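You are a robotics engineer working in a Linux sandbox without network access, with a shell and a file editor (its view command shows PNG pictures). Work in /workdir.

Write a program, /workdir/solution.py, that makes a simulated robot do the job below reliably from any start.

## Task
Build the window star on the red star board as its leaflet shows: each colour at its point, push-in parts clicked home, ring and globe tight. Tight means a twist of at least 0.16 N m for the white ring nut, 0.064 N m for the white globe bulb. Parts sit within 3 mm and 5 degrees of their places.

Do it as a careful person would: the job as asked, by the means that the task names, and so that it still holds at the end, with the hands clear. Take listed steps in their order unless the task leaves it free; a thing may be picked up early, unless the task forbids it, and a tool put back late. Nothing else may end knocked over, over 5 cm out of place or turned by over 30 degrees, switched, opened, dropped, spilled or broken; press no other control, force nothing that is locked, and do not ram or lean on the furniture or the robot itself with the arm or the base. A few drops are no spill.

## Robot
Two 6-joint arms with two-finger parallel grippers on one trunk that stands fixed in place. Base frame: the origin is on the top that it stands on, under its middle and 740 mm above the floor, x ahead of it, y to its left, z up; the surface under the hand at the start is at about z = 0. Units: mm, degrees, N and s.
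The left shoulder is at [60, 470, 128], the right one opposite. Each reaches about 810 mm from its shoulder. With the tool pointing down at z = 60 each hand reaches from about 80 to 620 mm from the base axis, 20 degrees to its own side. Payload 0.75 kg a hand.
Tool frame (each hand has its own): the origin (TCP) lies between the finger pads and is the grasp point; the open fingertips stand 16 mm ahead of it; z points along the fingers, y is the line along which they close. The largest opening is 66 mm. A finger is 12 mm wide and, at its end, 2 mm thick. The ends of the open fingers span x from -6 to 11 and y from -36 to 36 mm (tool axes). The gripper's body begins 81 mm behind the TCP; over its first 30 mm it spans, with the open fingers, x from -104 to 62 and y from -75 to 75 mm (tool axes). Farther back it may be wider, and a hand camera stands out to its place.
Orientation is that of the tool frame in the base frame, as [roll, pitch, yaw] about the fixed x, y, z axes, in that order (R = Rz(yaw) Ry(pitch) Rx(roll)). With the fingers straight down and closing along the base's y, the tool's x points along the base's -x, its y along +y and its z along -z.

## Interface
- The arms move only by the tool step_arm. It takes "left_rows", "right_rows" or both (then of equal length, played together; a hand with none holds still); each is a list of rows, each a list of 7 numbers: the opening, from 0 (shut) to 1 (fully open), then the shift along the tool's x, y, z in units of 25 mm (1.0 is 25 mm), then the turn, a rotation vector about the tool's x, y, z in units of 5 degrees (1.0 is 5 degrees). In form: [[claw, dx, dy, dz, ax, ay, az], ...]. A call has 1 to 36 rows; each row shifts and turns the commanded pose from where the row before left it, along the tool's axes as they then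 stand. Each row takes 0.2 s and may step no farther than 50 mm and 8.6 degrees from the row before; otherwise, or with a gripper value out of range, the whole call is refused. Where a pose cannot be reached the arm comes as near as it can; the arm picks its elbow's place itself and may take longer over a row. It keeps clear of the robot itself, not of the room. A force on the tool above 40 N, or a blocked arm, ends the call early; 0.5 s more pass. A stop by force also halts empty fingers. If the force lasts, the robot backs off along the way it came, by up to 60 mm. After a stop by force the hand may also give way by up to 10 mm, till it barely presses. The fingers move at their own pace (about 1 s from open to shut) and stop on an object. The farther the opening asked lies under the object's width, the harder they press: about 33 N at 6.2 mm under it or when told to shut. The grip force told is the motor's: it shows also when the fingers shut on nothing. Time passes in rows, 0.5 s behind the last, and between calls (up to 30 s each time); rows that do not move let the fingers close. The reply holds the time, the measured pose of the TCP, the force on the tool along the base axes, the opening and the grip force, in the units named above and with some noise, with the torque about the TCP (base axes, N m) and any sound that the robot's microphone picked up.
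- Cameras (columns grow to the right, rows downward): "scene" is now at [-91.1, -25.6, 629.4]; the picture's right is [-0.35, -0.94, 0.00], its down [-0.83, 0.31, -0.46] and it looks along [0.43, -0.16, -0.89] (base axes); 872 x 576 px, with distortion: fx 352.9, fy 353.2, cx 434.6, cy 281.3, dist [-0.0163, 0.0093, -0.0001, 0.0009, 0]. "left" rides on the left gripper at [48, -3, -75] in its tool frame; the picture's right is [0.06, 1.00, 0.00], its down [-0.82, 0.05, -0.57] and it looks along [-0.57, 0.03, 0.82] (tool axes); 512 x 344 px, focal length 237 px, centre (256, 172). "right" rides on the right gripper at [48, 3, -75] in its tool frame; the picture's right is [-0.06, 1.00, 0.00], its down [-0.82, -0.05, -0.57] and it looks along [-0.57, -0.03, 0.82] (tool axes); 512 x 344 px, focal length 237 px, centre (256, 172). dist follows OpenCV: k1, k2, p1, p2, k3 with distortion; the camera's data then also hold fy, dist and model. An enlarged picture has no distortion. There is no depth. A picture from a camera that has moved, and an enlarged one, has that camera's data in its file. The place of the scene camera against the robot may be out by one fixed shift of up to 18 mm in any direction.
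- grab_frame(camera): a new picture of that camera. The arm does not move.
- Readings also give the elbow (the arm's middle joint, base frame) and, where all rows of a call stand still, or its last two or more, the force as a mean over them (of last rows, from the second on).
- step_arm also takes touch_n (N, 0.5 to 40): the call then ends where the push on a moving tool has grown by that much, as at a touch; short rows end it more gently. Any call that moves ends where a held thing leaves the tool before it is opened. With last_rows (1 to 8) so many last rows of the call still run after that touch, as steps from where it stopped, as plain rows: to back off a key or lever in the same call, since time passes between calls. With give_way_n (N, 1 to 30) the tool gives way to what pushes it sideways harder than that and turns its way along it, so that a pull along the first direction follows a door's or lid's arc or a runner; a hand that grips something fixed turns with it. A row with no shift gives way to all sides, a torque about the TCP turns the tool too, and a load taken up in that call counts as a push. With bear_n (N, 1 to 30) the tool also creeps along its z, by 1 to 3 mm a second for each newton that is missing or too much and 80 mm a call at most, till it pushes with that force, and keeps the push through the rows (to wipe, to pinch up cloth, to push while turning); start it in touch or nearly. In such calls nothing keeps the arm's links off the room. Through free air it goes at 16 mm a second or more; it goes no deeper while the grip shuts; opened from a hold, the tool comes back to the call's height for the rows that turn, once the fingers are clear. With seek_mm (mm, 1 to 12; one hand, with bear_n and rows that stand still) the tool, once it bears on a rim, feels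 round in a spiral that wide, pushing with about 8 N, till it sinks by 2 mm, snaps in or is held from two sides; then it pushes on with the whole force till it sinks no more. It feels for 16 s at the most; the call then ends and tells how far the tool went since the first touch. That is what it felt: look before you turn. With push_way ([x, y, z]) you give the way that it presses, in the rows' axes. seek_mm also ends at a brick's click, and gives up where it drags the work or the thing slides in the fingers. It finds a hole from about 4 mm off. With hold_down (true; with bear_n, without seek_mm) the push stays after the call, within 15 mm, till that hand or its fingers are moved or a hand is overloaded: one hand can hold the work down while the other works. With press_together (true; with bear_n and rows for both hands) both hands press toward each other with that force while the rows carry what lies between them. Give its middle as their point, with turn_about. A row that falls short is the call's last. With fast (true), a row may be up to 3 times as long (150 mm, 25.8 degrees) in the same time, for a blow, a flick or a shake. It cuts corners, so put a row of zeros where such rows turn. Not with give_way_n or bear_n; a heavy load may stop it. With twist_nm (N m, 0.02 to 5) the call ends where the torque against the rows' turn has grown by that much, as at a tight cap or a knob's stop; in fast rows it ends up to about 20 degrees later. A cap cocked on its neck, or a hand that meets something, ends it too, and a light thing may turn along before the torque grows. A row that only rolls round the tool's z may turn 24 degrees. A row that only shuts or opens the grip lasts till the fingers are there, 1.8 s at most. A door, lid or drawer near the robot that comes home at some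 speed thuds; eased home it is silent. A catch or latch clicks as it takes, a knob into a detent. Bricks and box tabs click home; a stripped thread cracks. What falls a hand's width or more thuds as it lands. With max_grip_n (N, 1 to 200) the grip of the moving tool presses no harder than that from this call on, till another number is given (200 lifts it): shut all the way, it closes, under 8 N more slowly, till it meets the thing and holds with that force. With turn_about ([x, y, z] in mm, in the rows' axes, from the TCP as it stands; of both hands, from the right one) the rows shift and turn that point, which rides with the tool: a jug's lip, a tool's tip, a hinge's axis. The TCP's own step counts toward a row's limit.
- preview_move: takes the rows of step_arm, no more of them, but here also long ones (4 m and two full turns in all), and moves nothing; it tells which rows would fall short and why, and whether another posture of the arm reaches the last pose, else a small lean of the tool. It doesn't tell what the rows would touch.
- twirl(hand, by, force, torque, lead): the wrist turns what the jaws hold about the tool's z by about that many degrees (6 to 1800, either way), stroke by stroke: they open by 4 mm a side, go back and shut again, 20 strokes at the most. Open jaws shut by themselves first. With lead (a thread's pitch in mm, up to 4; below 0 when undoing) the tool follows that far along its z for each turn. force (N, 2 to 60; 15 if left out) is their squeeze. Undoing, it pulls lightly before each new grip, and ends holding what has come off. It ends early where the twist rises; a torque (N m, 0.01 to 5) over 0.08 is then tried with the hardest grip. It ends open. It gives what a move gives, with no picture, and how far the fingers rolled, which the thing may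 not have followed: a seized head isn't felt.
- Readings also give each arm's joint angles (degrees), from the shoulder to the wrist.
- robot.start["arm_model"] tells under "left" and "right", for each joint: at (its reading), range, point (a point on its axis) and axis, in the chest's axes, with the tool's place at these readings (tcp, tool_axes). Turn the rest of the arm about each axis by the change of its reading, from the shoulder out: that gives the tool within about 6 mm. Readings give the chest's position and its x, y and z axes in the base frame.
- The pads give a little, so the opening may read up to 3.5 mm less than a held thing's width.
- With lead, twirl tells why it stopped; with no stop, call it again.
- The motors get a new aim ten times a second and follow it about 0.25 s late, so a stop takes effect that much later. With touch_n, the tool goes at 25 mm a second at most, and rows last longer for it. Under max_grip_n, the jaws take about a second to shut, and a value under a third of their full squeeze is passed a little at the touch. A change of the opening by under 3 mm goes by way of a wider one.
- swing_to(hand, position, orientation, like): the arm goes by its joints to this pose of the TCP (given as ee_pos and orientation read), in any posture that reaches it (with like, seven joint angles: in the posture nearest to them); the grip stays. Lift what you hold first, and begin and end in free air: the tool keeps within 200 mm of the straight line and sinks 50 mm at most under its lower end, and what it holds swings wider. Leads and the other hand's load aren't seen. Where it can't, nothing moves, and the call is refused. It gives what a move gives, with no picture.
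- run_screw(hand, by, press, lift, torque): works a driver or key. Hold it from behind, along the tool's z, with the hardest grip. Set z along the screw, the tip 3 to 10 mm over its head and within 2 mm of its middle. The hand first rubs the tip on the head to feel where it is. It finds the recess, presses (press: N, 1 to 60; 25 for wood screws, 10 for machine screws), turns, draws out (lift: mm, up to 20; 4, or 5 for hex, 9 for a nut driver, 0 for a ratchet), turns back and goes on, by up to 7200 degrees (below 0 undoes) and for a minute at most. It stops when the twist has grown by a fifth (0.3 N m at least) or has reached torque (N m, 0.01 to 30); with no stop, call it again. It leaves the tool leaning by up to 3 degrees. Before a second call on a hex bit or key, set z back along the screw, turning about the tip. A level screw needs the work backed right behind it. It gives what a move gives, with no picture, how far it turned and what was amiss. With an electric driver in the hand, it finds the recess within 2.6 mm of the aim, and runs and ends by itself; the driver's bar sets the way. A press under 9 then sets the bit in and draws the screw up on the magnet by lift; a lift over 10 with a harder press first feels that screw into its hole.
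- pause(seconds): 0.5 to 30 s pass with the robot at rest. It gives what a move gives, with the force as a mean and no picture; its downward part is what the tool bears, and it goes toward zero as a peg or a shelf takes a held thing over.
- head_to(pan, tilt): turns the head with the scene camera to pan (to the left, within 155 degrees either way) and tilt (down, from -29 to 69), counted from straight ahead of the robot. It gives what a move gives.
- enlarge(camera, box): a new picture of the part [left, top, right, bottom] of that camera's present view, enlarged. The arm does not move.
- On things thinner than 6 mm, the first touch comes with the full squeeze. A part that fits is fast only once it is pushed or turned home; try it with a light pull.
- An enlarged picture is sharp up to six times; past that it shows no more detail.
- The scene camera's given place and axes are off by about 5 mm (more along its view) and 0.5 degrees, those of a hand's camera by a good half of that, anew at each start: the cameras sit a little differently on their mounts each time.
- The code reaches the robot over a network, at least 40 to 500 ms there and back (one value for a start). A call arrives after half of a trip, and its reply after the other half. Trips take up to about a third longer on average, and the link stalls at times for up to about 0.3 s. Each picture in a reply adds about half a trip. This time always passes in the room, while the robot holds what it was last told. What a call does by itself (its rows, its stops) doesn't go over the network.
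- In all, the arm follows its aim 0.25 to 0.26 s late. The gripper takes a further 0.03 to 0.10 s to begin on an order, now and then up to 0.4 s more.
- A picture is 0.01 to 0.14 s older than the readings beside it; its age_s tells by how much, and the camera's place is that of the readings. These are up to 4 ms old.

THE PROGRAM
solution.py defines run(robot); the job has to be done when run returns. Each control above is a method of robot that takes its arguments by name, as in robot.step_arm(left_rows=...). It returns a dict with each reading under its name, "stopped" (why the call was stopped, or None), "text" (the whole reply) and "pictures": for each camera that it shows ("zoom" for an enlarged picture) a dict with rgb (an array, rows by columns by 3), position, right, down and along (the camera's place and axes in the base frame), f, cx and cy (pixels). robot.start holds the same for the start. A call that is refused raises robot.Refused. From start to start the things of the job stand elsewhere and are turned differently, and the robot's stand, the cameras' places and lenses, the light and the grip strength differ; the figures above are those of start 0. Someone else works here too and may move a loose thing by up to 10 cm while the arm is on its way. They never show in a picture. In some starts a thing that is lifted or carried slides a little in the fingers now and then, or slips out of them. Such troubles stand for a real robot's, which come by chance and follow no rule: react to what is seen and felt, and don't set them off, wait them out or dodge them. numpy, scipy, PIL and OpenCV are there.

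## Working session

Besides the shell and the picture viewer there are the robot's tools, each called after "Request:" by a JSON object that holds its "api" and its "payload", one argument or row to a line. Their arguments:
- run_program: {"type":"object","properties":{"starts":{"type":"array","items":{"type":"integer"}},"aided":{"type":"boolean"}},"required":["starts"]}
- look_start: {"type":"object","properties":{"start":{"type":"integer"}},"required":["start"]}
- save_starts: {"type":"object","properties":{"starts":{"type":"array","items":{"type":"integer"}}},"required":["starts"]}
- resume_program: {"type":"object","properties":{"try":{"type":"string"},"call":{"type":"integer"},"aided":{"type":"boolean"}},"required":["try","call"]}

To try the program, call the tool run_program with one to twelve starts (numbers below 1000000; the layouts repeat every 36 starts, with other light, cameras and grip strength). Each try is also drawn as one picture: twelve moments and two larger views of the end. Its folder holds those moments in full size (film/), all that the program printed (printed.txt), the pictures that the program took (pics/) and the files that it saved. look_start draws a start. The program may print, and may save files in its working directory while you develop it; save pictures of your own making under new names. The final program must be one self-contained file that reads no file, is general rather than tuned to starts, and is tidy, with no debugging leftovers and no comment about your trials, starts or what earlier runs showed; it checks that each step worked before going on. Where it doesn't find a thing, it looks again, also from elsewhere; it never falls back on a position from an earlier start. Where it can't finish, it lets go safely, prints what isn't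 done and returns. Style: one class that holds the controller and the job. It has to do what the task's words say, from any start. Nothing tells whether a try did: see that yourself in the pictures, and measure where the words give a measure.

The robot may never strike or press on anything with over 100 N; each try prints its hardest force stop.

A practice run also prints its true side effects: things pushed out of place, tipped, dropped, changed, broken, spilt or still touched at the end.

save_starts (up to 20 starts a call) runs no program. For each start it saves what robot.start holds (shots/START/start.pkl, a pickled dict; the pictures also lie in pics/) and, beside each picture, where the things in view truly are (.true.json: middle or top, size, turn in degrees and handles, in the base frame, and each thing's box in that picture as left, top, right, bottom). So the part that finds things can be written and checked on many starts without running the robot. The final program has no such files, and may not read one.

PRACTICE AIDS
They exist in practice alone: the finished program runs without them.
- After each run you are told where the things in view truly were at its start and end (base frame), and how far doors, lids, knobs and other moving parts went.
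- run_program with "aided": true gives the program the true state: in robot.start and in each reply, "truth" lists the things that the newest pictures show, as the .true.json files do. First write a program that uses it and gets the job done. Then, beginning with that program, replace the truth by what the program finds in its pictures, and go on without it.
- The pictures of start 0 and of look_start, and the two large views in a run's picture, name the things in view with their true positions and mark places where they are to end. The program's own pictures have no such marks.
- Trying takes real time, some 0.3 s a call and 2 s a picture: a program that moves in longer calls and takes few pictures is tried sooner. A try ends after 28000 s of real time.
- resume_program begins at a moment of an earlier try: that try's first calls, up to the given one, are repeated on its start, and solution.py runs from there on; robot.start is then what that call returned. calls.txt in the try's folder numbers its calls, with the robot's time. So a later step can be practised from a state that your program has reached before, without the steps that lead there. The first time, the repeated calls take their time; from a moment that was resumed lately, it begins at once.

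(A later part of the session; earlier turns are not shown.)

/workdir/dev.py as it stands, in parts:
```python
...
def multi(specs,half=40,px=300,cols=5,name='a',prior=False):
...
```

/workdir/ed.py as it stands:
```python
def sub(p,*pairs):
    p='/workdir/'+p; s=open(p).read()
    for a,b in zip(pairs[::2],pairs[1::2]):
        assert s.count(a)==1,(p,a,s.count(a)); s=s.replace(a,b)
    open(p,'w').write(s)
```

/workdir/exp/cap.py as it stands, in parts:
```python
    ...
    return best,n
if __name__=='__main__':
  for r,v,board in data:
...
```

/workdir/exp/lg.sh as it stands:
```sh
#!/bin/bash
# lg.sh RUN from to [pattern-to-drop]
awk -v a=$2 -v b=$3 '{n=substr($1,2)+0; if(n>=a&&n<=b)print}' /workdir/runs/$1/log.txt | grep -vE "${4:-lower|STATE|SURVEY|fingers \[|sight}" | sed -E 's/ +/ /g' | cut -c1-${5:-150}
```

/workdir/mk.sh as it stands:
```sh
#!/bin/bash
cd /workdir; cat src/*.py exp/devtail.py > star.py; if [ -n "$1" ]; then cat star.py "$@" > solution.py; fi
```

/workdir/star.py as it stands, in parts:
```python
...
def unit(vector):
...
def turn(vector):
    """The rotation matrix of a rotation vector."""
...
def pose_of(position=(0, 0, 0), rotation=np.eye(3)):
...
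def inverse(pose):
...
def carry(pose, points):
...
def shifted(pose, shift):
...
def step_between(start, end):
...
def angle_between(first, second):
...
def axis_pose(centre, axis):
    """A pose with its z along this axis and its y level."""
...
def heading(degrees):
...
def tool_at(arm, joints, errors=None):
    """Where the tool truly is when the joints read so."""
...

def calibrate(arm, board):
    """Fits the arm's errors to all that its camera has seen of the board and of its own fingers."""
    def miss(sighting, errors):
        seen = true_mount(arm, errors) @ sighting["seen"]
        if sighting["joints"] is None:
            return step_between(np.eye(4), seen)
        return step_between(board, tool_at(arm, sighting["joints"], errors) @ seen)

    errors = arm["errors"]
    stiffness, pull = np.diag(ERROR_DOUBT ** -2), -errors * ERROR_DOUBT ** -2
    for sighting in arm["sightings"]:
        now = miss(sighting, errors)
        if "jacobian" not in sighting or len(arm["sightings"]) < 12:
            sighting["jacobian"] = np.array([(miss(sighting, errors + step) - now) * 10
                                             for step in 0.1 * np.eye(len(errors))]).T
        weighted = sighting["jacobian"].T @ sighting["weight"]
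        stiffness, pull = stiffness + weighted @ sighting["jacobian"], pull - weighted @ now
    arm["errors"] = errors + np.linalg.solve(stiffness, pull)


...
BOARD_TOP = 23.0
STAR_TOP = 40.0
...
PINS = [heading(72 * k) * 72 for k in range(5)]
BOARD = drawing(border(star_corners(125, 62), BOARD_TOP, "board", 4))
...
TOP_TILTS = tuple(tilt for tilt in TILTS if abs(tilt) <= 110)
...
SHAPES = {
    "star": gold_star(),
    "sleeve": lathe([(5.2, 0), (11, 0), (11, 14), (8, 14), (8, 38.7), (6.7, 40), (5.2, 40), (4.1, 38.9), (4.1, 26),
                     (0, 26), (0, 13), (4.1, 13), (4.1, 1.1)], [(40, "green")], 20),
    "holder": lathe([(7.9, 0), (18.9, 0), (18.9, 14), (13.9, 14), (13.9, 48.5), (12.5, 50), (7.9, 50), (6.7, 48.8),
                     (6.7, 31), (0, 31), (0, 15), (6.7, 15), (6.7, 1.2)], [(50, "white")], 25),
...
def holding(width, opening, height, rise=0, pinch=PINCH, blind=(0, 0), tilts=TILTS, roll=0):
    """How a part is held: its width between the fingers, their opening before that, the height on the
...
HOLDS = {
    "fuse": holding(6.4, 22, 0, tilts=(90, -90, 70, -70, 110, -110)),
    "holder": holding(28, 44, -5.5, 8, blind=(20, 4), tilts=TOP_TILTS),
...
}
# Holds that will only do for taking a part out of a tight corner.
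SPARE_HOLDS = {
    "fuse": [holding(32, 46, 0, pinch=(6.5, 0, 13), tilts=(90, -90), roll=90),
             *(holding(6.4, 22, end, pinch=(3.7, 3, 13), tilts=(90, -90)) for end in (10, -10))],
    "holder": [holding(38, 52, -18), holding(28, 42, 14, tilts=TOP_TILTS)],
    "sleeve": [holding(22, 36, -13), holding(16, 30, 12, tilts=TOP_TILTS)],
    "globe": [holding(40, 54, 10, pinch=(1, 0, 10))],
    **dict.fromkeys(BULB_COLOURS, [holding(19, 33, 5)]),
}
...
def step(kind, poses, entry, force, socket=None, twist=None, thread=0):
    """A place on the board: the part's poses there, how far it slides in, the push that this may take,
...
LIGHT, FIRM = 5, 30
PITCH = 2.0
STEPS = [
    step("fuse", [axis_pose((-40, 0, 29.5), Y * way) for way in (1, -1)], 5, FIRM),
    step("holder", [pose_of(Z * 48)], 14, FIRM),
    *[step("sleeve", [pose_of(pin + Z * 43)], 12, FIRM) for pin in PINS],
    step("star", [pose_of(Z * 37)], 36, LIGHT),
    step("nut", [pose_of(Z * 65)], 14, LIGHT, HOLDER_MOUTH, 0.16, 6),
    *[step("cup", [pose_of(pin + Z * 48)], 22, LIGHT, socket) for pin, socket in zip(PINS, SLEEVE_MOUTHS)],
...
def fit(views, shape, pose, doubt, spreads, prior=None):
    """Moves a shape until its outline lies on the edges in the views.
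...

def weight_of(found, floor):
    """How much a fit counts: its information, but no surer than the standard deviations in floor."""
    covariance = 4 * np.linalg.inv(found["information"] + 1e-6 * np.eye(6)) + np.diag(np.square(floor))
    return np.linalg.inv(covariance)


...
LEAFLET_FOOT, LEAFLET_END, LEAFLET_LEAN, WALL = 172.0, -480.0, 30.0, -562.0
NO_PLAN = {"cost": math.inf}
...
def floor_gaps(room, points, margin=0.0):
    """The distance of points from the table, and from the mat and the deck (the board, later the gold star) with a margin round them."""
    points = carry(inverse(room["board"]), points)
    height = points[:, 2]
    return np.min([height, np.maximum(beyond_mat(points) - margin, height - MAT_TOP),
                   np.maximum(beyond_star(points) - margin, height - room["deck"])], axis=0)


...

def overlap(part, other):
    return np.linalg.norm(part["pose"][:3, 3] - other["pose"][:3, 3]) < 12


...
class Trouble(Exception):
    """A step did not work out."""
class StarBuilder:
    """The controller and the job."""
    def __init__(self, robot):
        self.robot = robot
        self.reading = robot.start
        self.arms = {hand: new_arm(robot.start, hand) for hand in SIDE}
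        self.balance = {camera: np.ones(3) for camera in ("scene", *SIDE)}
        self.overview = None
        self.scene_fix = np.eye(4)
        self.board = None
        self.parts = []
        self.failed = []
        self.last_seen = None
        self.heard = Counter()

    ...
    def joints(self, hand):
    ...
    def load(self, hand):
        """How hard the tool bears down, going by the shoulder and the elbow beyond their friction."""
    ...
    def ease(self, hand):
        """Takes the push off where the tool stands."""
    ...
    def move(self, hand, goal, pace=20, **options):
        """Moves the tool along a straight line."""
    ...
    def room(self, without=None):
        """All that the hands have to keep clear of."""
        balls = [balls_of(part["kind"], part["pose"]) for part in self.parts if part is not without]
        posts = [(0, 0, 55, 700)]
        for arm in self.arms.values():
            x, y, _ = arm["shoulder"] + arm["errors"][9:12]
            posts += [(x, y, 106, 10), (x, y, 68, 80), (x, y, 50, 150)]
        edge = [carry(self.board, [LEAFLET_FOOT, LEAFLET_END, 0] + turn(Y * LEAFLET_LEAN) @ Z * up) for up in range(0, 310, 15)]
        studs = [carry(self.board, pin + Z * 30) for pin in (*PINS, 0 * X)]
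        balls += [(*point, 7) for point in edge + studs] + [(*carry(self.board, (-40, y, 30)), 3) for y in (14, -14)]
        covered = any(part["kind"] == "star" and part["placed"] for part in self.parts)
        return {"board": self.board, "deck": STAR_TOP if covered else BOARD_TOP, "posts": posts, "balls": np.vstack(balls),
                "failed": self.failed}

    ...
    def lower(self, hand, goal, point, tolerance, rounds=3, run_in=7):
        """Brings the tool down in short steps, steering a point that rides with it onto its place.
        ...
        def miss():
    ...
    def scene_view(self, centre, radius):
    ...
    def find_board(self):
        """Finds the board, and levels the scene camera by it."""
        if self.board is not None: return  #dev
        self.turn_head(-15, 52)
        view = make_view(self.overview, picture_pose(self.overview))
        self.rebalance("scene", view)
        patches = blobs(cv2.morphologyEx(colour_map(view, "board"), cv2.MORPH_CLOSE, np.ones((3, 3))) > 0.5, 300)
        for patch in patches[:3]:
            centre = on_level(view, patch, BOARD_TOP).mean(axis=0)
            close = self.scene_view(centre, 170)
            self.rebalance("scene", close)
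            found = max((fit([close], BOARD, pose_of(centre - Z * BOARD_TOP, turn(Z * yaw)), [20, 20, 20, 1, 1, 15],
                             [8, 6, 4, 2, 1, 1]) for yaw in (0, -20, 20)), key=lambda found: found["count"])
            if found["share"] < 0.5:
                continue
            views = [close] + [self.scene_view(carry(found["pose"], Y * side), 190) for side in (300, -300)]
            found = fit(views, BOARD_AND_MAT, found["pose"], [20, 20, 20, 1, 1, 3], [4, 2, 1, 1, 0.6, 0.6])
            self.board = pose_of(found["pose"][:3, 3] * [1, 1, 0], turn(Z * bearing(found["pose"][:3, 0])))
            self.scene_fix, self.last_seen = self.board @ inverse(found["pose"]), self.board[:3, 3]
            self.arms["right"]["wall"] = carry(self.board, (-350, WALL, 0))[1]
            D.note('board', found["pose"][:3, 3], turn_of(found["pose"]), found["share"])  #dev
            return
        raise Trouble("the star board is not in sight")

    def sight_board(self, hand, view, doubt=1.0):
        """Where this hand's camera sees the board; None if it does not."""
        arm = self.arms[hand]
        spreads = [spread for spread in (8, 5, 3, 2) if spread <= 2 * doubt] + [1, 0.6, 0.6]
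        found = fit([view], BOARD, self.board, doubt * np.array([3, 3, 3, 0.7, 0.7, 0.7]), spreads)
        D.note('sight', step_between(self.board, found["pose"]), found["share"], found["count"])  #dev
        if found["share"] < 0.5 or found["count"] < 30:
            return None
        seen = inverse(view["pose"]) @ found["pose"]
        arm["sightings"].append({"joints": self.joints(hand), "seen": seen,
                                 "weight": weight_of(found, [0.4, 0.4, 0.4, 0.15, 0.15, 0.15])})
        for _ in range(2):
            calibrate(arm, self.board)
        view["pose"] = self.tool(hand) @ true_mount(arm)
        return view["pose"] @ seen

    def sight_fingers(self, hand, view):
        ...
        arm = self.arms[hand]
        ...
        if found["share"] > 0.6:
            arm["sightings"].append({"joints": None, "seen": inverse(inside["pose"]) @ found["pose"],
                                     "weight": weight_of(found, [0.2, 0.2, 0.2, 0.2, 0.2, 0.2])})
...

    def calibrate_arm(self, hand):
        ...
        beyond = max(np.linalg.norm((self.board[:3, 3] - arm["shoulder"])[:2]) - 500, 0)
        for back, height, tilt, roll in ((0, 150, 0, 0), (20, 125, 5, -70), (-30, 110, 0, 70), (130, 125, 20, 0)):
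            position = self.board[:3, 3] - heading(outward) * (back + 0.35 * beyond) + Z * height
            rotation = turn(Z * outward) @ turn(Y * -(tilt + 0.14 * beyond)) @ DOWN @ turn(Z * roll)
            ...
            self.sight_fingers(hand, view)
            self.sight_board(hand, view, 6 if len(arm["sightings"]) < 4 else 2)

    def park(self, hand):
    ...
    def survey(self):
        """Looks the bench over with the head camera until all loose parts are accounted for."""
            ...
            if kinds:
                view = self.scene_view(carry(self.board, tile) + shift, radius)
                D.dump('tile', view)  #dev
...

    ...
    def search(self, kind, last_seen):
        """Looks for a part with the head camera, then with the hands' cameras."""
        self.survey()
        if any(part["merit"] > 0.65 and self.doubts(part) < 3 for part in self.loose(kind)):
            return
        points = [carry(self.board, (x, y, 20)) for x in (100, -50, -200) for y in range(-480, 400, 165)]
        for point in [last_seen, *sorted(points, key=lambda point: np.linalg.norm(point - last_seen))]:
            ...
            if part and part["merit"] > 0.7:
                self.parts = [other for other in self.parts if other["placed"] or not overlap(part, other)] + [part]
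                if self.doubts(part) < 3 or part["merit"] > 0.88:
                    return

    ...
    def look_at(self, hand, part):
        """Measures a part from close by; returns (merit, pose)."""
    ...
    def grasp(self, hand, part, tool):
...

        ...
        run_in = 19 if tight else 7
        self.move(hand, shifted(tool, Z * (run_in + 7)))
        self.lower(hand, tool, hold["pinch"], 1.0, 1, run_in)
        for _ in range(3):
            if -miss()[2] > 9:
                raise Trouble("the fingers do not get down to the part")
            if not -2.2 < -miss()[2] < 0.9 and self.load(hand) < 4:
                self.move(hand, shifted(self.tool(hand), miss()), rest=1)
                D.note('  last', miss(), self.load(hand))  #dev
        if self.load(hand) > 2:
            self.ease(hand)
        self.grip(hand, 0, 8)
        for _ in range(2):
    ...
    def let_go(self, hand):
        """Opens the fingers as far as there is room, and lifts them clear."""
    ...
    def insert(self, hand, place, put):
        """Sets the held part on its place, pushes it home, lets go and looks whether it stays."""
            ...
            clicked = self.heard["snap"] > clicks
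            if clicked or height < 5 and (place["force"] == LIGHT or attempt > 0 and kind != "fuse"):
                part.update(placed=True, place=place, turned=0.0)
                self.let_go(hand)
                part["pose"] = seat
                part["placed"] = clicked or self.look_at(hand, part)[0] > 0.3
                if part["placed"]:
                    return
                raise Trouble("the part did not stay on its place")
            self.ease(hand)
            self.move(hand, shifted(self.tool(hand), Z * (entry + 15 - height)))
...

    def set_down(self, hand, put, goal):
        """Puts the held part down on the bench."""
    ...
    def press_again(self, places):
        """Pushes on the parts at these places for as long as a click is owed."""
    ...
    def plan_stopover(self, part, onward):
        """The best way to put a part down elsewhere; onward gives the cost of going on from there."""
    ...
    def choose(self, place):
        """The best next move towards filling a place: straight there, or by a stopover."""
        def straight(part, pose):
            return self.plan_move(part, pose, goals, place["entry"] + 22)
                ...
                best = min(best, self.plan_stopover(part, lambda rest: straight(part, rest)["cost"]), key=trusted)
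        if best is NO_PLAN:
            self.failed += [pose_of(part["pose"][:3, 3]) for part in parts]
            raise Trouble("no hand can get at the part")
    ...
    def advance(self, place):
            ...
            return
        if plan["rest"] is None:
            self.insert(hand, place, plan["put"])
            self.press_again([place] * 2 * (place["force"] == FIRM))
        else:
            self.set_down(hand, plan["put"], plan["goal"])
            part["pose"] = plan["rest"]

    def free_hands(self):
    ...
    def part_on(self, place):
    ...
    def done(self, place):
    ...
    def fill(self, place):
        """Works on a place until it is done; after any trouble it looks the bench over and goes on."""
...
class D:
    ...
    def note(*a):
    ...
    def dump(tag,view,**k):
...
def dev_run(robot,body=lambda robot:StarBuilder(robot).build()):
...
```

```bash
cd /workdir && cp -r src src_025 && sed -i 's/room\["board"\]/room["bench"]/' src/f_plan.py src/fb_find.py && python - <<'E'
from ed import sub
sub('src/a_head.py',
'''def calibrate(arm, board):''','''def calibrate(arm):''',
'''        if sighting["joints"] is None:
            return step_between(np.eye(4), seen)
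        return step_between(board, tool_at(arm, sighting["joints"], errors) @ seen)
''','''        if sighting["joints"] is not None:
            seen = tool_at(arm, sighting["joints"], errors) @ seen
        return step_between(sighting["target"], seen)
''')
sub('src/d_fit.py',
'''def weight_of(found, floor):''','''def fit_widely(view, shape, pose, doubt, reach):
    """The best fit of a large flat shape that may lie up to `reach` beside a pose."""
    best = {"count": -1}
    for distance in range(0, reach + 1, 15):
        for angle in np.linspace(0, 360, max(distance * 2 // 5, 1), False):
            found = fit([view], shape, shifted(pose, distance * heading(angle)), doubt, [8, 5, 3, 2, 1, 0.6, 0.6])
            best = max(best, found, key=lambda found: found["count"])
            if best["share"] > 0.85:
                return best
    return best


def weight_of(found, floor):''')
sub('src/g_control.py',
'''        self.board = None
''','''        self.bench = self.board = None
''',
'''edge = [carry(self.board, [LEAF''','''edge = [carry(self.bench, [LEAF''',
'''        return {"board": self.board, "deck": STAR_TOP if covered else BOARD_TOP, "posts": posts, "balls": np.vstack(balls),
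                "failed": self.failed}''','''        return {"bench": self.bench, "deck": self.board[2, 3] + (STAR_TOP if covered else BOARD_TOP), "posts": posts,
                "balls": np.vstack(balls), "failed": self.failed}''',
'''            self.board = pose_of(found["pose"][:3, 3] * [1, 1, 0]''','''            self.bench = self.board = pose_of(found["pose"][:3, 3] * [1, 1, 0]''',
'''carry(self.board, (-350, WALL, 0))''','''carry(self.bench, (-350, WALL, 0))''',
'''    def sight_board(self, hand, view, doubt=1.0):
        """Where this hand's camera sees the board; None if it does not."""
        arm = self.arms[hand]
        spreads = [spread for spread in (8, 5, 3, 2) if spread <= 2 * doubt] + [1, 0.6, 0.6]
        found = fit([view], BOARD, self.board, doubt * np.array([3, 3, 3, 0.7, 0.7, 0.7]), spreads)
''','''    def follow_board(self):
        """Looks whether the board has been shifted or lifted, and goes on from where it lies now."""
        star = self.part_on(STAR_STEP)
        shape, pose = (SHAPES["star"], star["pose"]) if star else (BOARD, self.board)
        view = self.scene_view(pose[:3, 3], 150)
        found = fit_widely(view, shape, pose, [10, 10, 10, 3, 3, 5], 30)
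        change = found["pose"] @ inverse(pose)
        D.note('follow', step_between(pose, found["pose"]), found["share"], np.linalg.norm(carry(found["pose"], PINS) - carry(pose, PINS), axis=1).max()); D.dump('follow_star', view, pose=found["pose"], shape=shape)  #dev
        if found["share"] > 0.65 and np.linalg.norm(carry(found["pose"], PINS) - carry(pose, PINS), axis=1).max() > 6:
            self.board = change @ self.board
            for part in self.parts:
                part["pose"] = change @ part["pose"] if part["placed"] else part["pose"]

    def sight_board(self, hand, view, reach=0):
        """Where this hand's camera sees the board, which may seem up to `reach` off; None if it does not."""
        arm, doubt = self.arms[hand], np.array([3, 3, 3, 0.7, 0.7, 0.7])
        found = fit([view], BOARD, self.board, doubt, [2, 1, 0.6, 0.6])
        if reach:
            found = fit_widely(view, BOARD, self.board, 6 * doubt, reach)
''',
'''        if found["share"] < 0.5 or found["count"] < 30:''','''        if found["share"] < 0.65 or found["count"] < 30:''',
'''{"joints": self.joints(hand), "seen": seen,''','''{"joints": self.joints(hand), "seen": seen, "target": self.board,''',
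'''        for _ in range(2):
            calibrate(arm, self.board)''','''        for _ in range(2):
            calibrate(arm)''',
'''{"joints": None, "seen": inverse(inside["pose"]) @ found["pose"],''','''{"joints": None, "seen": inverse(inside["pose"]) @ found["pose"], "target": np.eye(4),''',
'''            calibrate(arm, self.board)
            view["pose"]''','''            calibrate(arm)
            view["pose"]''',
'''        for back, height, tilt, roll in ((0, 150, 0, 0), (20, 125, 5, -70), (-30, 110, 0, 70), (130, 125, 20, 0)):
''','''        stands, seen = ((0, 150, 0, 0), (20, 125, 5, -70), (-30, 110, 0, 70), (130, 125, 20, 0)), 0
        for back, height, tilt, roll in 2 * stands:
''',
'''            self.sight_board(hand, view, 6 if len(arm["sightings"]) < 4 else 2)
''','''            seen += self.sight_board(hand, view, 75) is not None
            if seen == len(stands):
                return
        if seen < 2:
            arm.update(sightings=[], errors=0 * arm["errors"])
            raise Trouble(f"the {hand} hand's camera does not make out the board")
''',
'''carry(self.board, tile)''','''carry(self.bench, tile)''',
'''        self.survey()
        if any(part["merit"] > 0.65''','''        self.survey()
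        self.follow_board()
        if any(part["merit"] > 0.65''',
'''[carry(self.board, (x, y, 20))''','''[carry(self.bench, (x, y, 20))''',
'''if other["placed"] or not overlap(part, other)] + [part]''','''
                              if other["placed"] or not overlap(part, other, 20 if other["kind"] == kind else 12)] + [part]''')
sub('src/g_control.py','''for other in self.parts 
''','''for other in self.parts
''',
'''        covered = any(part["kind"] == "star" and part["placed"] for part in self.parts)
        return {"bench": self.bench, "deck": self.board[2, 3] + (STAR_TOP if covered else BOARD_TOP), "posts": posts,
                "balls": np.vstack(balls), "failed": self.failed}''',
'''        deck = self.board[2, 3] + (STAR_TOP if self.part_on(STAR_STEP) else BOARD_TOP)
        return {"bench": self.bench, "deck": deck, "posts": posts, "balls": np.vstack(balls), "failed": self.failed}''')
sub('src/fb_find.py','''def overlap(part, other):
    return np.linalg.norm(part["pose"][:3, 3] - other["pose"][:3, 3]) < 12''','''def overlap(part, other, distance=12):
    return np.linalg.norm(part["pose"][:3, 3] - other["pose"][:3, 3]) < distance''')
sub('src/c_kit.py','''STEPS = [
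''','''STAR_STEP = step("star", [pose_of(Z * 37)], 36, LIGHT)
STEPS = [
''','''    step("star", [pose_of(Z * 37)], 36, LIGHT),
''','''    STAR_STEP,
''',
'''    "fuse": [holding(32, 46, 0, pinch=(6.5, 0, 13), tilts=(90, -90), roll=90),
             *(holding(6.4, 22, end, pinch=(3.7, 3, 13), tilts=(90, -90)) for end in (10, -10))],
    "holder": [holding(38, 52, -18), holding(28, 42, 14, tilts=TOP_TILTS)],
    "sleeve": [holding(22, 36, -13), holding(16, 30, 12, tilts=TOP_TILTS)],''',
'''    "fuse": [holding(32, 46, 0, pinch=(6.5, 0, 13), **BY_THE_ENDS),
             *(holding(6.4, 22, end, pinch=(3.7, 3, 13), tilts=(90, -90)) for end in (10, -10))],
    "holder": [holding(38, 52, -18), holding(28, 42, 14, tilts=TOP_TILTS), holding(50, 66, 0, pinch=(3.7, 0, 9), **BY_THE_ENDS)],
    "sleeve": [holding(22, 36, -13), holding(16, 30, 12, tilts=TOP_TILTS), holding(40, 56, 0, pinch=(3.7, 0, 10), **BY_THE_ENDS)],''',
'''[holding(19, 33, 5)]),''','''[holding(19, 33, 5), holding(54, 66, 0, pinch=(3.7, 0, 11), **BY_THE_ENDS)]),''',
'''# Holds that will only do for taking a part out of a tight corner.
''','''# Holds that will only do for taking a part out of a tight corner.
BY_THE_ENDS = {"tilts": (90, -90), "roll": 90}
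''',
'''    "fuse": holding(6.4, 22, 0, tilts=''','''    "fuse": holding(6.4, 22, 0, pinch=(2.8, 0, 13), tilts=''')
sub('src/h_job.py',
'''        self.move(hand, shifted(tool, Z * (run_in + 7)))
        self.lower(hand, tool, hold["pinch"], 1.0, 1, run_in)
        for _ in range(3):
            if -miss()[2] > 9:
                raise Trouble("the fingers do not get down to the part")
            if not -2.2 < -miss()[2] < 0.9 and self.load(hand) < 4:
                self.move(hand, shifted(self.tool(hand), miss()), rest=1)
                D.note('  last', miss(), self.load(hand))  #dev
        if self.load(hand) > 2:
            self.ease(hand)
''','''        for rise in (0, 1.2):
            tool = shifted(tool, Z * rise)
            self.move(hand, shifted(tool, Z * (run_in + 7)))
            self.lower(hand, tool, hold["pinch"], 1.0, 1, run_in)
            for _ in range(3):
                if -miss()[2] > 9:
                    raise Trouble("the fingers do not get down to the part")
                if not -2.2 < -miss()[2] < 0.9 and self.load(hand) < 4:
                    self.move(hand, shifted(self.tool(hand), miss()), rest=1)
                    D.note('  last', miss(), self.load(hand))  #dev
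            if self.load(hand) > 2:
                self.ease(hand)
            if abs(miss() @ unit(np.cross(tool[:3, 1], Z))) < 2.8:
                break
            D.note('  REGRASP', miss())  #dev
''',
'''            if clicked or height < 5 and (place["force"] == LIGHT or attempt > 0 and kind != "fuse"):
                part.update(placed=True, place=place, turned=0.0)
                self.let_go(hand)
                part["pose"] = seat
                part["placed"] = clicked or self.look_at(hand, part)[0] > 0.3
                if part["placed"]:
                    return
                raise Trouble("the part did not stay on its place")
''','''            if clicked or height < 5:
                part.update(placed=True, place=place, turned=0.0)
                self.let_go(hand)
                part["pose"] = seat
                if not clicked and self.look_at(hand, part)[0] < 0.3:
                    part["placed"] = False
                    raise Trouble("the part did not stay on its place")
                return
''',
'''        if plan["rest"] is None:
            self.insert(hand, place, plan["put"])
            self.press_again([place] * 2 * (place["force"] == FIRM))
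        else:
            self.set_down(hand, plan["put"], plan["goal"])
            part["pose"] = plan["rest"]
''','''        if plan["rest"] is not None:
            self.set_down(hand, plan["put"], plan["goal"])
            part["pose"] = plan["rest"]
            return
        clicks = self.heard["snap"]
        self.insert(hand, place, plan["put"])
        if place["force"] == FIRM:
            self.press_again([place, place])
            if self.heard["snap"] == clicks:
                part["placed"] = False
                raise Trouble("the part does not click")
''',
'''        if best is NO_PLAN:
            self.failed +=''','''        for other in sorted(self.parts, key=distance):
            if best is NO_PLAN and not other["placed"] and 0 < distance(other) < 80:
                best = self.plan_stopover(other, lambda rest: 0)
        if best is NO_PLAN:
            self.failed +=''',
'''        """The best next move towards filling a place: straight there, or by a stopover."""
''','''        """The best next move towards filling a place: straight there, by a stopover, or by clearing a neighbour away."""
        def distance(other):
            return min(np.linalg.norm(other["pose"][:3, 3] - part["pose"][:3, 3]) for part in parts)

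''')
E
./mk.sh; cat > exp/t1.py <<'E'
import sys; sys.path.insert(0,'/workdir')
from dev import *
import star as S, time
S.D.note=lambda *a:None
class R: start={}
def restore(f):
    b=S.StarBuilder.__new__(S.StarBuilder); b.robot=R; S.D.restore(b,f); b.bench=getattr(b,'bench',b.board); return b
if __name__=='__main__':
  for spec in sys.argv[1:]:
    run,n,kind=spec.split(':'); b=restore(f"runs/{run.replace('.','_start')}/state{n}.pkl"); b.failed=[]
    place=[p for p in S.STEPS if p['kind']==kind and not b.done(p)][0]; t=time.time()
    try:
        p=b.choose(place); print(spec,p['part']['kind'],p['hand'],round(p['cost'],1),'width',p['hold']['width'],p['hold']['opening'],'tilt',S.angle_between((p['part']['pose']@p['grip'])[:3,2],-S.Z),round(time.time()-t,1))
    except S.Trouble as e: print(spec,e,round(time.time()-t,1))
E
python exp/t1.py 025.49:727:blue 025.51:753:red 025.51:929:orange
```

```text
025.49:727:blue globe right 10.5 width 40 56 tilt 45.00010468938495 14.2
025.51:753:red red right 17.3 width 54 66 tilt 12.55863908777651 6.7
025.51:929:orange orange right 18.0 width 54 66 tilt 12.50850170804652 7.9
```

```bash
cd /workdir && cat > exp/t2.py <<'E'
import sys; sys.path.insert(0,'/workdir/exp')
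from t1 import *
b=restore('runs/025_start49/state727.pkl'); b.failed=[]
blue=[p for p in b.parts if p['kind']=='blue'][0]; print(blue['pose'],b.board[:3,3])
b.parts=[p for p in b.parts if p['placed']]+[blue]
place=[p for p in S.STEPS if p['kind']=='blue'][0]
for y in (-622,-614,-605,-595):
  for yaw in (0,20,45,90):
    blue['pose']=S.axis_pose((346,y,9.2),S.turn(S.Z*(180+yaw))@S.turn(S.Y*86)@S.Z); b.failed=[]; t=time.time()
    try:
        p=b.choose(place); print(y,yaw,p['hand'],round(p['cost'],1),'width',p['hold']['width'],p['hold']['opening'],'tilt',round(S.angle_between((p['part']['pose']@p['grip'])[:3,2],-S.Z)),round(time.time()-t,1))
    except S.Trouble as e: print(y,yaw,e,round(time.time()-t,1))
E
python exp/t2.py
```

```text
[[  -0.07   -0.34   -0.94  345.94]
 [   0.03   -0.94    0.33 -621.88]
 [  -1.      0.      0.08    9.14]
 [   0.      0.      0.      1.  ]] [374.18 -92.67  -0.  ]
-622 0 right 22.1 width 54 66 tilt 24 7.7
-622 20 right 27.8 width 54 66 tilt 24 8.2
-622 45 right 25.1 width 15 34 tilt 27 8.1
-622 90 right 17.0 width 15 34 tilt 24 6.3
-614 0 right 19.2 width 54 66 tilt 24 7.2
-614 20 right 19.4 width 54 66 tilt 24 8.2
-614 45 right 20.8 width 15 34 tilt 27 12.2
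-614 90 right 17.0 width 15 34 tilt 24 8.7
-605 0 right 19.1 width 54 66 tilt 24 8.1
-605 20 right 19.2 width 54 66 tilt 24 11.1
-605 45 right 18.7 width 15 34 tilt 24 11.6
-605 90 right 17.0 width 15 34 tilt 24 9.4
-595 0 right 18.4 width 54 66 tilt 13 8.1
-595 20 right 18.4 width 54 66 tilt 13 16.3
-595 45 right 16.6 width 15 34 tilt 24 16.7
-595 90 right 16.2 width 15 34 tilt 4 11.2
```

```bash
cd /workdir && ls runs/025_start52/state* | sort -V | head -5; cat > exp/res1.py <<'E'
def body(robot):
    b=StarBuilder.__new__(StarBuilder); b.robot=robot; D.restore(b,'/workdir/runs/025_start52/state130.pkl')
    b.bench=b.board
    for a in b.arms.values():
        for s in a['sightings']: s['target']=np.eye(4) if s['joints'] is None else b.board
    D.max_clock=420
    b.follow_board()
    for place in STEPS: b.fill(place)
def run(robot): dev_run(robot,body)
E
./mk.sh exp/res1.py
```

```text
runs/025_start52/state14.pkl
runs/025_start52/state130.pkl
runs/025_start52/state261.pkl
runs/025_start52/state340.pkl
runs/025_start52/state351.pkl
```

Request:
{"api": "resume_program", "payload": {
  "try": "025_start52",
  "call": 130,
  "aided": true
}}

```text
start 52: the program ran to its end; ended at 440 s after 251 calls; force stops 1, the hardest at 55 N; side effects: none; picture: runs/026_start52/film.png
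truly, at the start (base frame, mm): gold star middle [371.0, 189.0, 19.0], turned 0.0 degrees; silver reflector cup middle [404.0, -244.0, 18.0], turned -111.0 degrees; silver reflector cup middle [403.0, -308.0, 18.0], turned 52.0 degrees; silver reflector cup middle [253.0, -510.0, 18.0], turned -1.0 degrees; silver reflector cup middle [337.0, -256.0, 18.0], turned 124.0 degrees; silver reflector cup middle [386.0, -555.0, 7.0], turned 162.0 degrees; glass fuse middle [194.0, 13.0, 3.0], turned 62.0 degrees; white lamp holder middle [311.0, -525.0, 36.0], turned -17.0 degrees; white ring nut middle [151.0, -128.0, 6.0], turned -144.0 degrees; white globe bulb middle [196.0, -494.0, 30.0], turned 164.0 degrees; green lamp sleeve middle [197.0, -294.0, 20.0], turned -128.0 degrees; yellow push-in bulb middle [362.0, -364.0, 38.0], turned 153.0 degrees; green lamp sleeve middle [462.0, -325.0, 31.0], turned -134.0 degrees; red push-in bulb middle [469.0, -373.0, 38.0], turned 168.0 degrees; green lamp sleeve middle [452.0, -419.0, 31.0], turned 20.0 degrees; blue push-in bulb middle [467.0, -511.0, 38.0], turned 11.0 degrees
truly, at the end (base frame, mm): gold star middle [371.0, 189.0, 19.0], turned 0.0 degrees; silver reflector cup middle [404.0, -244.0, 18.0], turned -111.0 degrees; silver reflector cup middle [403.0, -308.0, 18.0], turned 52.0 degrees; silver reflector cup middle [253.0, -510.0, 18.0], turned -1.0 degrees; silver reflector cup middle [337.0, -256.0, 18.0], turned 124.0 degrees; silver reflector cup middle [386.0, -555.0, 7.0], turned 162.0 degrees; glass fuse middle [332.0, -86.0, 40.0], turned -88.0 degrees; white lamp holder middle [373.0, -86.0, 56.0], turned -45.0 degrees; white ring nut middle [151.0, -128.0, 6.0], turned -144.0 degrees;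 white globe bulb middle [196.0, -494.0, 30.0], turned 164.0 degrees; green lamp sleeve middle [392.0, -18.0, 48.0], turned -164.0 degrees; yellow push-in bulb middle [362.0, -364.0, 38.0], turned 153.0 degrees; green lamp sleeve middle [444.0, -84.0, 47.0], turned -84.0 degrees; red push-in bulb middle [469.0, -373.0, 38.0], turned 168.0 degrees; green lamp sleeve middle [313.0, -46.0, 53.0], turned -36.0 degrees; blue push-in bulb middle [467.0, -511.0, 38.0], turned 11.0 degrees
ABORT
```

```bash
cd /workdir && exp/lg.sh 026_start52 0 400 'lower|STATE|push|SURVEY' 230 | head -70
```

```text
[131 0s] follow [-6.13 -4.96 10.05 0.14 3.69 3.33] 0.99 18.33
[131 0s] PLAN fuse right 1.66 [178.47 48.78 3.2 ] tilts 90 0 4 open 22 rest None merit 1.05 0
[133 147s] look fuse [-0.72 -0.9 0.13 -0.02 0. 0.75] 0.96 err [ 12.2 15.7 -22.7] tilt 90/0
[139 154s] last [-0.45 -0.15 0.16] 5.32
[142 159s] grip 4.9 [3.8 0. 1.92 0.11 1.1 0.14] err [ 10.2 15.6 -22.6] tilt 90/1
[145 166s] sight [-0.37 0.4 0.29 0.08 0.32 -0.04] 1.0 32.0
[146 166s] held [-2.89 -0.25 6.08 -0. -2.45 -0.37] 0.64 err [ 0.8 4.9 -18.1] tilt 90/6
[166 188s] > step_arm {'heard': 'snap'} 
[166 188s] PRESSED fuse 0 -6.01 1
[169 192s] PLAN holder right 0.65 [ 308.54 -512.47 36. ] tilts 0 0 4 open 44 rest None merit 1.26 0
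[171 196s] look holder [ 0.49 0.61 2.79 0.21 -0.2 -0. ] 0.89 err [-20.5 8. -9.4] tilt 0/0
[172 197s] > step_arm {'stopped': 'stopped in row 2 (right hand): the force on the tool passed its limit at 55 N (the readings are from after the stop); the commanded pose is now the measured one', 'stopped in row 2 (right hand)':
[172 197s] PRINT white lamp holder: stopped in row 2 (right hand): the force on the tool passed its limit at 55 N (the readings are from after the stop); the commanded pose is now the measured one.
[172 197s] TROUBLE holder stopped in row 2 (right hand): the force on the tool passed its limit at 55 N (the readings are from after the stop); the commanded pose is now the measured one
[182 204s] follow [ 0.2 -0.75 -0.19 -0.04 -0.02 -0.29] 0.99 1.15
[182 204s] PLAN holder right 0.64 [ 307.58 -513.21 36. ] tilts 0 0 4 open 44 rest None merit 1.26 0
[184 211s] look holder [ 0.38 0.41 2.94 -0.19 -0.35 0. ] 0.86 err [-20.6 8.1 -9.3] tilt 0/0
[190 218s] last [ 0.39 -0.06 0.01] -0.38
[192 221s] grip 26.3 [-0.6 0. -1.07 0.05 0.16 -0.05] err [-20.5 7.1 -9.3] tilt 0/0
[195 227s] sight [-0.53 -0.06 0.13 0.14 0.06 -0.32] 0.94 58.09
[196 227s] held [ 0.42 0.01 0.22 -0.11 -0.12 0. ] 0.6 err [-0.4 5.7 -8.8] tilt 5/5
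[212 243s] > step_arm {'heard': 'snap'} 
[212 243s] PRESSED holder 0 1.26 1
[215 246s] PLAN sleeve right 1.92 [ 460.98 -313.04 31. ] tilts 0 15 11 open 32 rest None merit 1.08 0
[217 250s] look sleeve [-0.04 1.05 1.67 0.04 -0.15 -0. ] 0.76 err [-7.9 -0. -1.6] tilt 0/0
[226 262s] grip 14.6 [-0.75 0.01 -1.76 -0.24 -0.02 0.09] err [-8.9 -0.1 -1.6] tilt 0/0
[229 265s] sight [ 0.31 0.66 -0.37 0.02 0.1 -0.33] 0.97 41.79
[230 265s] held [-0.05 0.01 0.34 0.04 -0.1 -0.01] 0.65 err [ 1.7 1.4 -4.8] tilt 4/3
[244 279s] > step_arm {'heard': 'snap'} 
[244 279s] PRESSED sleeve 0 0.95 1
[247 283s] PLAN sleeve right 1.92 [ 195.02 -280.66 20. ] tilts 0 15 13 open 32 rest None merit 1.12 0
[249 286s] look sleeve [ 0.26 -0.11 1.23 -0.17 -0.22 0. ] 1.01 err [ -7.1 14.6 -19.2] tilt 0/0
[259 298s] grip 14.4 [ 2.74 -0.01 0.9 0.38 -0.35 -0.09] err [-11.1 14.4 -19. ] tilt 0/0
[262 304s] sight [ 1.18 1.02 -0.28 -0.12 0.03 0. ] 0.83 43.88
[263 304s] held [-0.26 -0.05 -0.76 0.1 -0.18 -0.03] 0.67 err [ 3.6 4.3 -10.4] tilt 4/4
[276 318s] > step_arm {'heard': 'snap'} 
[276 318s] PRESSED sleeve 0 0.56 1
[279 321s] PLAN sleeve right 0.73 [ 450.59 -407.14 31. ] tilts 0 0 4 open 32 rest None merit 1.11 0
[281 325s] look sleeve [ 0.81 0.79 2.01 -0.27 -0.3 0. ] 0.89 err [-12.5 0. -1.5] tilt 0/0
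[287 332s] last [0.56 0.02 0.41] 0.53
[289 335s] grip 14.4 [-0.45 -0. -1.41 0.01 -0.21 -0.19] err [-12.5 -1. -1.5] tilt 0/0
[292 341s] sight [1.13 2.27 0.5 1.21 0.9 0.1 ] 0.78 79.14
[293 341s] held [ 0.24 -0.05 -0.05 -0.11 -0.23 -0.01] 0.56 err [ 1.6 8.1 -13.8] tilt 3/3
[316 364s] > step_arm {'heard': 'snap'} 
[316 364s] PRESSED sleeve 0 -4.6 1
[319 367s] PLAN sleeve right 0.34 [ 268.66 -444.19 31. ] tilts 0 0 4 open 32 rest None merit 1.09 0
[321 372s] look sleeve [ 3.61 -1.5 1.79 -0.27 -0.18 0. ] 0.81 
[328 380s] last [-1.03 -0.44 -0.38] -1.28
[330 383s] grip 14.5 [ 0.25 0.01 -1.33 -0.28 -0.92 0.02] 
[333 388s] sight [ 2.8 1.12 0.69 -1.12 0.23 -1.04] 0.78 60.79
[334 388s] held [-0.11 -0.04 -0.61 0.33 -0.08 0.01] 0.58 
[348 402s] > step_arm {'heard': 'snap'} 
[348 402s] PRESSED sleeve 0 -2.58 1
[351 405s] PLAN sleeve right 4.55 [ 189.69 -383.71 20. ] tilts 0 0 4 open 32 rest None merit 1.1 0
[353 410s] look sleeve [ 1.54 -2.02 0.19 -0.16 -0.19 0. ] 0.95 
[359 416s] last [ 0.01 -0.22 0.11] -1.51
[361 420s] grip 14.8 [-0.46 -0. -0.99 0.02 -0.32 0.04] 
[364 424s] sight [ 1.84 2.82 -1.53 -0.18 0.18 -0.69] 0.72 22.94
[365 424s] held [ 0.72 -0.06 -0.5 -0.07 -0.25 -0. ] 0.62 
[378 437s] > step_arm {'heard': 'snap'} 
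[378 437s] PRESSED sleeve 0 1.54 1
ABORT
```

```bash
cd /workdir && cat exp/show.py; python exp/show.py 026_start52 5 14;  python exp/show.py 026_start52 38 45; grep -A0 "stopped in" runs/026_start52/log.txt | head -1 | cut -c1-900; python -c "
from dev import *
multi('026.52:0146_held 025.52:0037_held 025.52:0145_held 026.52:0171_look',half=30,px=400,cols=4,prior=True)
"
```

```text
import sys; sys.path[:0]=['/workdir']
from dev import *
C=calls(sys.argv[1]); h=sys.argv[4] if len(sys.argv)>4 else 'right'
for i in range(int(sys.argv[2])-1,int(sys.argv[3])):
    n,k,r,e=C[i]
    if 'clock' in r:
        rows=np.array(k.get(h+'_rows',[[0]*7]))
        print(i+1,len(rows),(rows[:,1:4].sum(0)*25).round(1),np.array(r[h+'_ee_pos']),np.array(r[h+'_orientation']).round(),np.array(r[h+'_wrist_force']).round(),r[h+'_gripper_width'],r.get('heard') or '',e[h][1][1:3],e[h][2][:3].round(1),(r['stopped'] or '')[:20])
5 3 [0.4 5.1 8.5] [186.2  34.9  22.3] [-178.   -2.  -85.] [0. 2. 2.] 21.8  [-0.55  0.48] [-0.  1.  1.] 
6 2 [0.1 1.7 0.3] [184.6  33.4  17.7] [-178.   -2.  -85.] [1. 4. 1.] 21.8  [-0.76  1.05] [0.5 0.6 1. ] 
7 2 [-3.  -3.5 -1. ] [184.7  33.8  18.1] [-178.   -2.  -85.] [-3. -8. -0.] 21.8  [-0.82  0.85] [-0.3  1.  -1. ] 
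8 2 [ 1.2 -1.8  2.7] [185.6  34.4  17.3] [-178.   -2.  -85.] [-1. -4.  1.] 21.8  [-0.75  0.8 ] [-1.   1.  -0.6] 
9 2 [3.4 1.3 6. ] [185.8  33.9  14.1] [-178.   -2.  -85.] [-0.  6.  7.] 21.8  [-0.63  0.8 ] [-1.  1.  1.] 
10 2 [ -7.2  -0.8 -13.7] [186.1  35.8  16. ] [-178.   -2.  -85.] [-2. -3. -1.] 21.8  [-0.63  0.8 ] [0. 0. 0.] 
11 1 [0. 0. 0.] [186.6  37.4  16.2] [-178.   -1.  -85.] [0. 2. 0.] 5.5  [-0.63  0.8 ] [0. 0. 0.] 
12 1 [0. 0. 0.] [186.7  37.4  16.4] [-178.   -1.  -85.] [0. 2. 1.] 4.9  [-0.63  0.8 ] [0. 0. 0.] 
13 4 [ -5.3  -2.9 -50.5] [187.2  38.5  59.3] [-178.   -1.  -85.] [-0. -1. -2.] 4.9  [-0.63  0.8 ] [ 0. -1. -1.] 
14 27 [ -82.7 -120.3   -2.6] [332.2 -92.8  86.3] [-177.    2.   98.] [-0.  1.  3.] 4.9  [-0.28  0.74] [-1.  1.  1.] 
38 1 [0. 0. 0.] [ 332.9 -100.    54.8] [-177.    2.   98.] [-1. -3. -2.] 21.8  [-0.14  1.09] [0. 0. 0.] 
39 4 [ -2.6   1.1 -52.2] [ 333.1 -100.    99.1] [-177.    2.   97.] [-1.  1. -3.] 21.8  [-0.14  1.09] [-1. -1. -1.] 
40 19 [-278.6 -208.5   44.4] [ 312.7 -516.9   77.5] [-180.   -2.  161.] [-0.  1. 11.] 44.0  [-0.39  1.37] [-1.  1.  1.] 
42 2 [-0.8  2.4 27.4] [ 311.6 -519.2   71.6] [-180.   -2.  160.] [ 0.  0. -4.] 45.4  [-0.39  1.37] [-1.  1.  1.] stopped in row 2 (ri
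43 1 [2.2 0.6 2.7] [ 311.5 -519.4   72.1] [-180.   -2.  160.] [ 2. -0. -3.] 43.9  [-0.39  1.37] [0. 0. 0.] 
44 1 [0. 0. 0.] [ 311.5 -519.4   72.2] [-180.   -2.  160.] [ 3. -0. -1.] 43.9  [-0.39  1.37] [0. 0. 0.] 
45 4 [ -1.6  -2.7 -49.8] [ 311.1 -521.   119.1] [-180.   -2.  160.] [-1.  1. -4.] 43.9  [-0.39  1.37] [-1. -1. -1.] 
[172 197s]   > step_arm {'stopped': 'stopped in row 2 (right hand): the force on the tool passed its limit at 55 N (the readings are from after the stop); the commanded pose is now the measured one', 'stopped in row 2 (right hand)': 'the force on the tool passed its limit at 55 N (the readings are from after the stop); the commanded pose is now the measured one'} 
```

View /workdir/tmp/a.png

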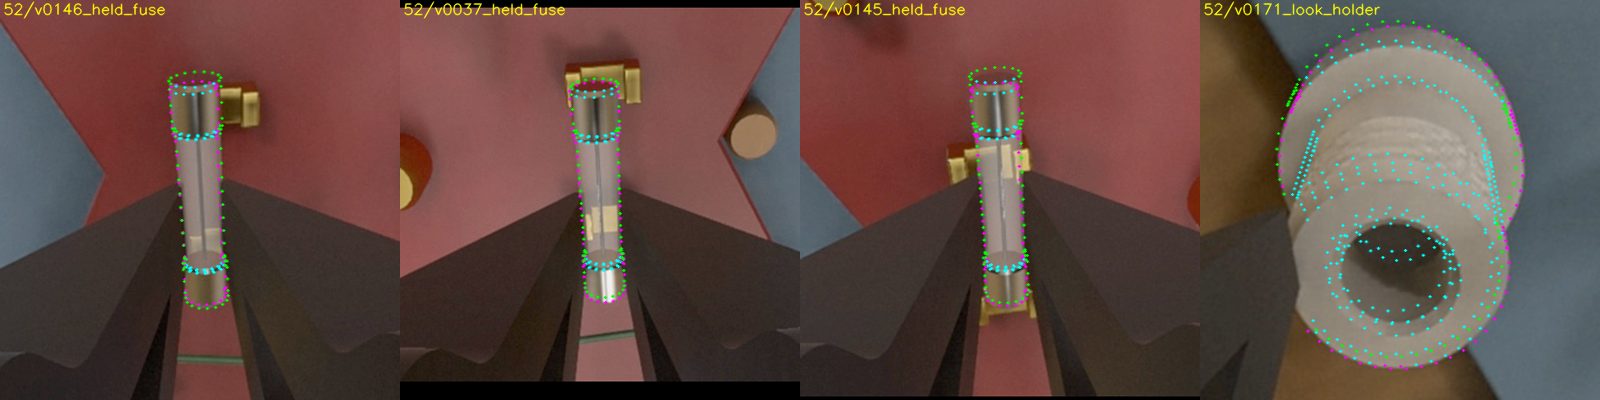

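```bash
cd /workdir && cat > exp/fusez.py <<'E'
import glob,re,sys,numpy as np
num=lambda s:[float(x) for x in re.findall(r'-?\d+\.?\d*',s)]
for f in sorted(sum([glob.glob(f'/workdir/runs/{r}_start*/log.txt') for r in sys.argv[1:]],[])):
    kind=None; g=None; out=[]
    for l in open(f):
        w=l.split(']',1)[-1].split()
        if not w: continue
        if w[0] in('PLAN','AGAIN'): kind=w[1]
        if kind!='fuse': continue
        if w[0]=='grip': g=num(l.split('grip')[1])
        if w[0]=='held' and g: h=num(l.split('held')[1]); out.append(f"x {3.7+g[1]:.1f}>{3.7+g[1]+h[0]:.1f} z {13+g[3]:.1f}>{13+g[3]+h[2]:.1f} rot {h[4]:.0f} err {h[6:]}"); g=None
        if w[0]=='PRESSED' and w[2]=='0': out.append('p'+w[3])
    print(f.split('/')[-2],*out[:4])
E
python exp/fusez.py 024 025; grep -B3 -m1 "passed its limit" runs/025_start46/log.txt | cut -c1-200
```

```text
024_start0 x 5.4>4.6 z 13.7>13.4 rot -2 err [0.68, 0.2, -0.6, 0.8, 91.0, 30.0] p2.42
024_start11 x 5.5>4.3 z 15.6>15.0 rot -2 err [0.65, -0.2, -0.4, 0.7, 89.0, 146.0] p1.19
024_start12 x 4.2>3.9 z 14.2>16.8 rot -1 err [0.65, 0.2, -1.3, -0.3, 90.0, 62.0] p0.47
024_start14 x 4.0>4.1 z 14.2>13.7 rot -0 err [0.64, -0.2, -0.8, 1.3, 89.0, 5.0] p0.6
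024_start15 x 3.2>2.0 z 15.3>14.9 rot 2 err [0.69, -0.8, 0.9, -0.5, 89.0, 25.0] p-0.52
024_start16 x 3.6>3.2 z 12.8>13.6 rot -1 err [0.64, -0.5, 0.1, 0.1, 89.0, 6.0] p1.83
024_start17 x 4.1>4.1 z 14.7>14.3 rot 0 err [0.67, 0.1, -0.8, 0.6, 91.0, 2.0] p1.44
024_start3 x 2.9>2.5 z 12.5>13.4 rot -2 err [0.68, -0.6, -0.3, 0.4, 88.0, 59.0] p1.66
024_start4 x 3.7>3.4 z 14.1>14.3 rot 0 err [0.59, -0.2, 0.4, 0.6, 90.0, 5.0] p1.08
024_start5 x 3.4>3.2 z 13.1>13.1 rot -0 err [0.58, 0.6, -0.7, 1.1, 90.0, 22.0] p0.28
024_start6 x 4.5>4.5 z 16.6>15.5 rot 1 err [0.6, -0.2, -0.3, 0.4, 91.0, 1.0] p1.78
024_start9 x 3.1>3.3 z 16.2>15.3 rot 0 err [0.61, 0.6, 0.9, -0.6, 90.0, 1.0] p0.59
025_start37 x 4.1>4.0 z 17.4>17.6 rot 5 err [0.66, 0.5, 1.0, 0.5, 86.0, 2.0] p-0.88
025_start38 x 4.6>5.1 z 17.5>15.3 rot 3 err [0.68, -0.2, -0.4, 0.7, 94.0, 12.0] p1.29
025_start39 x 4.6>3.9 z 21.1>20.6 rot 1 err [0.48, 16.0, -2.4, -2.9, 88.0, 138.0] p-8.53 x 4.6>4.6 z 16.7>16.7 rot 42 err [0.58, 15.3, -4.4, 0.2, 132.0, 22.0]
025_start40 x 3.2>3.4 z 12.8>12.9 rot 2 err [0.69, 0.6, -0.0, 0.3, 91.0, 1.0] p0.89
025_start43 x 3.5>4.1 z 14.8>13.5 rot 2 err [0.69, 0.4, 0.3, 0.2, 92.0, 2.0] p0.82
025_start44 x 3.7>4.0 z 14.2>13.7 rot 2 err [0.69, 0.1, 0.4, 0.5, 92.0, 32.0] p1.05
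025_start46 x 6.6>6.8 z 14.2>12.3 rot 1 err [0.66, -0.4, -0.2, 2.1, 92.0, 29.0] x 5.7>6.1 z 15.0>13.7 rot 2 err [0.73, -0.3, -0.0, -0.3, 94.0, 30.0] p1.11
025_start49 x 4.1>3.1 z 16.4>18.8 rot 3 err [0.72, 0.0, 0.2, -2.8, 93.0, 3.0] p-2.02
025_start50 x 4.5>4.7 z 16.8>16.1 rot 1 err [0.67, 0.1, 0.3, -0.9, 92.0, 2.0] p0.67
025_start51 x 4.1>3.2 z 16.9>17.6 rot 0 err [0.62, 0.2, -2.0, -1.2, 91.0, 64.0] p-0.8
025_start52 x 7.4>7.7 z 17.0>14.6 rot 2 err [0.61, -0.3, -0.3, -0.3, 93.0, 1.0] p2.34 x 5.8>2.3 z 15.4>20.8 rot -4 err [0.65, -0.0, -3.1, -6.3, 88.0, 2.0] p7.25
025_start53 x 3.8>3.0 z 15.8>17.0 rot -0 err [0.73, 0.4, -0.3, -1.2, 90.0, 5.0] p-1.5
[53 80s]   push 10.0 [-0.47  0.86  4.35] 16.51 T [333, -83, 33] 30 -90
[54 82s]   push 14.0 [-0.4   1.    4.26] 22.38 T [333, -83, 33] 30 -90
[55 83s]   push 18.0 [-0.2   0.88  4.42] 27.11 T [333, -83, 33] 30 -90
[56 84s]   > step_arm {'stopped': 'stopped in row 1 (right hand): the force on the tool passed its limit at 40 N (the readings are from after the stop); the commanded pose is now the measured one', 's
```

```bash
cd /workdir && cat > exp/snapload.py <<'E'
import glob,re,sys,numpy as np
from collections import defaultdict
st=defaultdict(list)
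for f in sorted(sum([glob.glob(f'/workdir/runs/{r}_start*/log.txt') for r in sys.argv[1:]],[])):
    m=0
    for l in open(f):
        w=l.split(']',1)[-1].split()
        if not w: continue
        if w[0]=='push': m=max(m,float(l.split(']')[2].split()[0]))
        if w[0]=='lower': m=0
        if w[0]=='PRESSED' and w[4]=='1': st[w[1] if w[1] in('fuse','holder','sleeve') else 'bulb'].append(round(m))
for k,v in st.items(): print(k,len(v),np.percentile(v,[10,50,90]),sorted(v)[-8:])
E
python exp/snapload.py 024 025
```

```text
fuse 23 [ 6.  7. 10.] [9, 9, 9, 10, 10, 10, 10, 10]
holder 23 [ 9.2 11.  15.6] [12, 13, 14, 14, 14, 16, 16, 17]
sleeve 115 [2. 4. 8.] [9, 9, 9, 9, 10, 11, 13, 17]
bulb 109 [2. 5. 9.] [9, 9, 9, 10, 10, 10, 11, 12]
```

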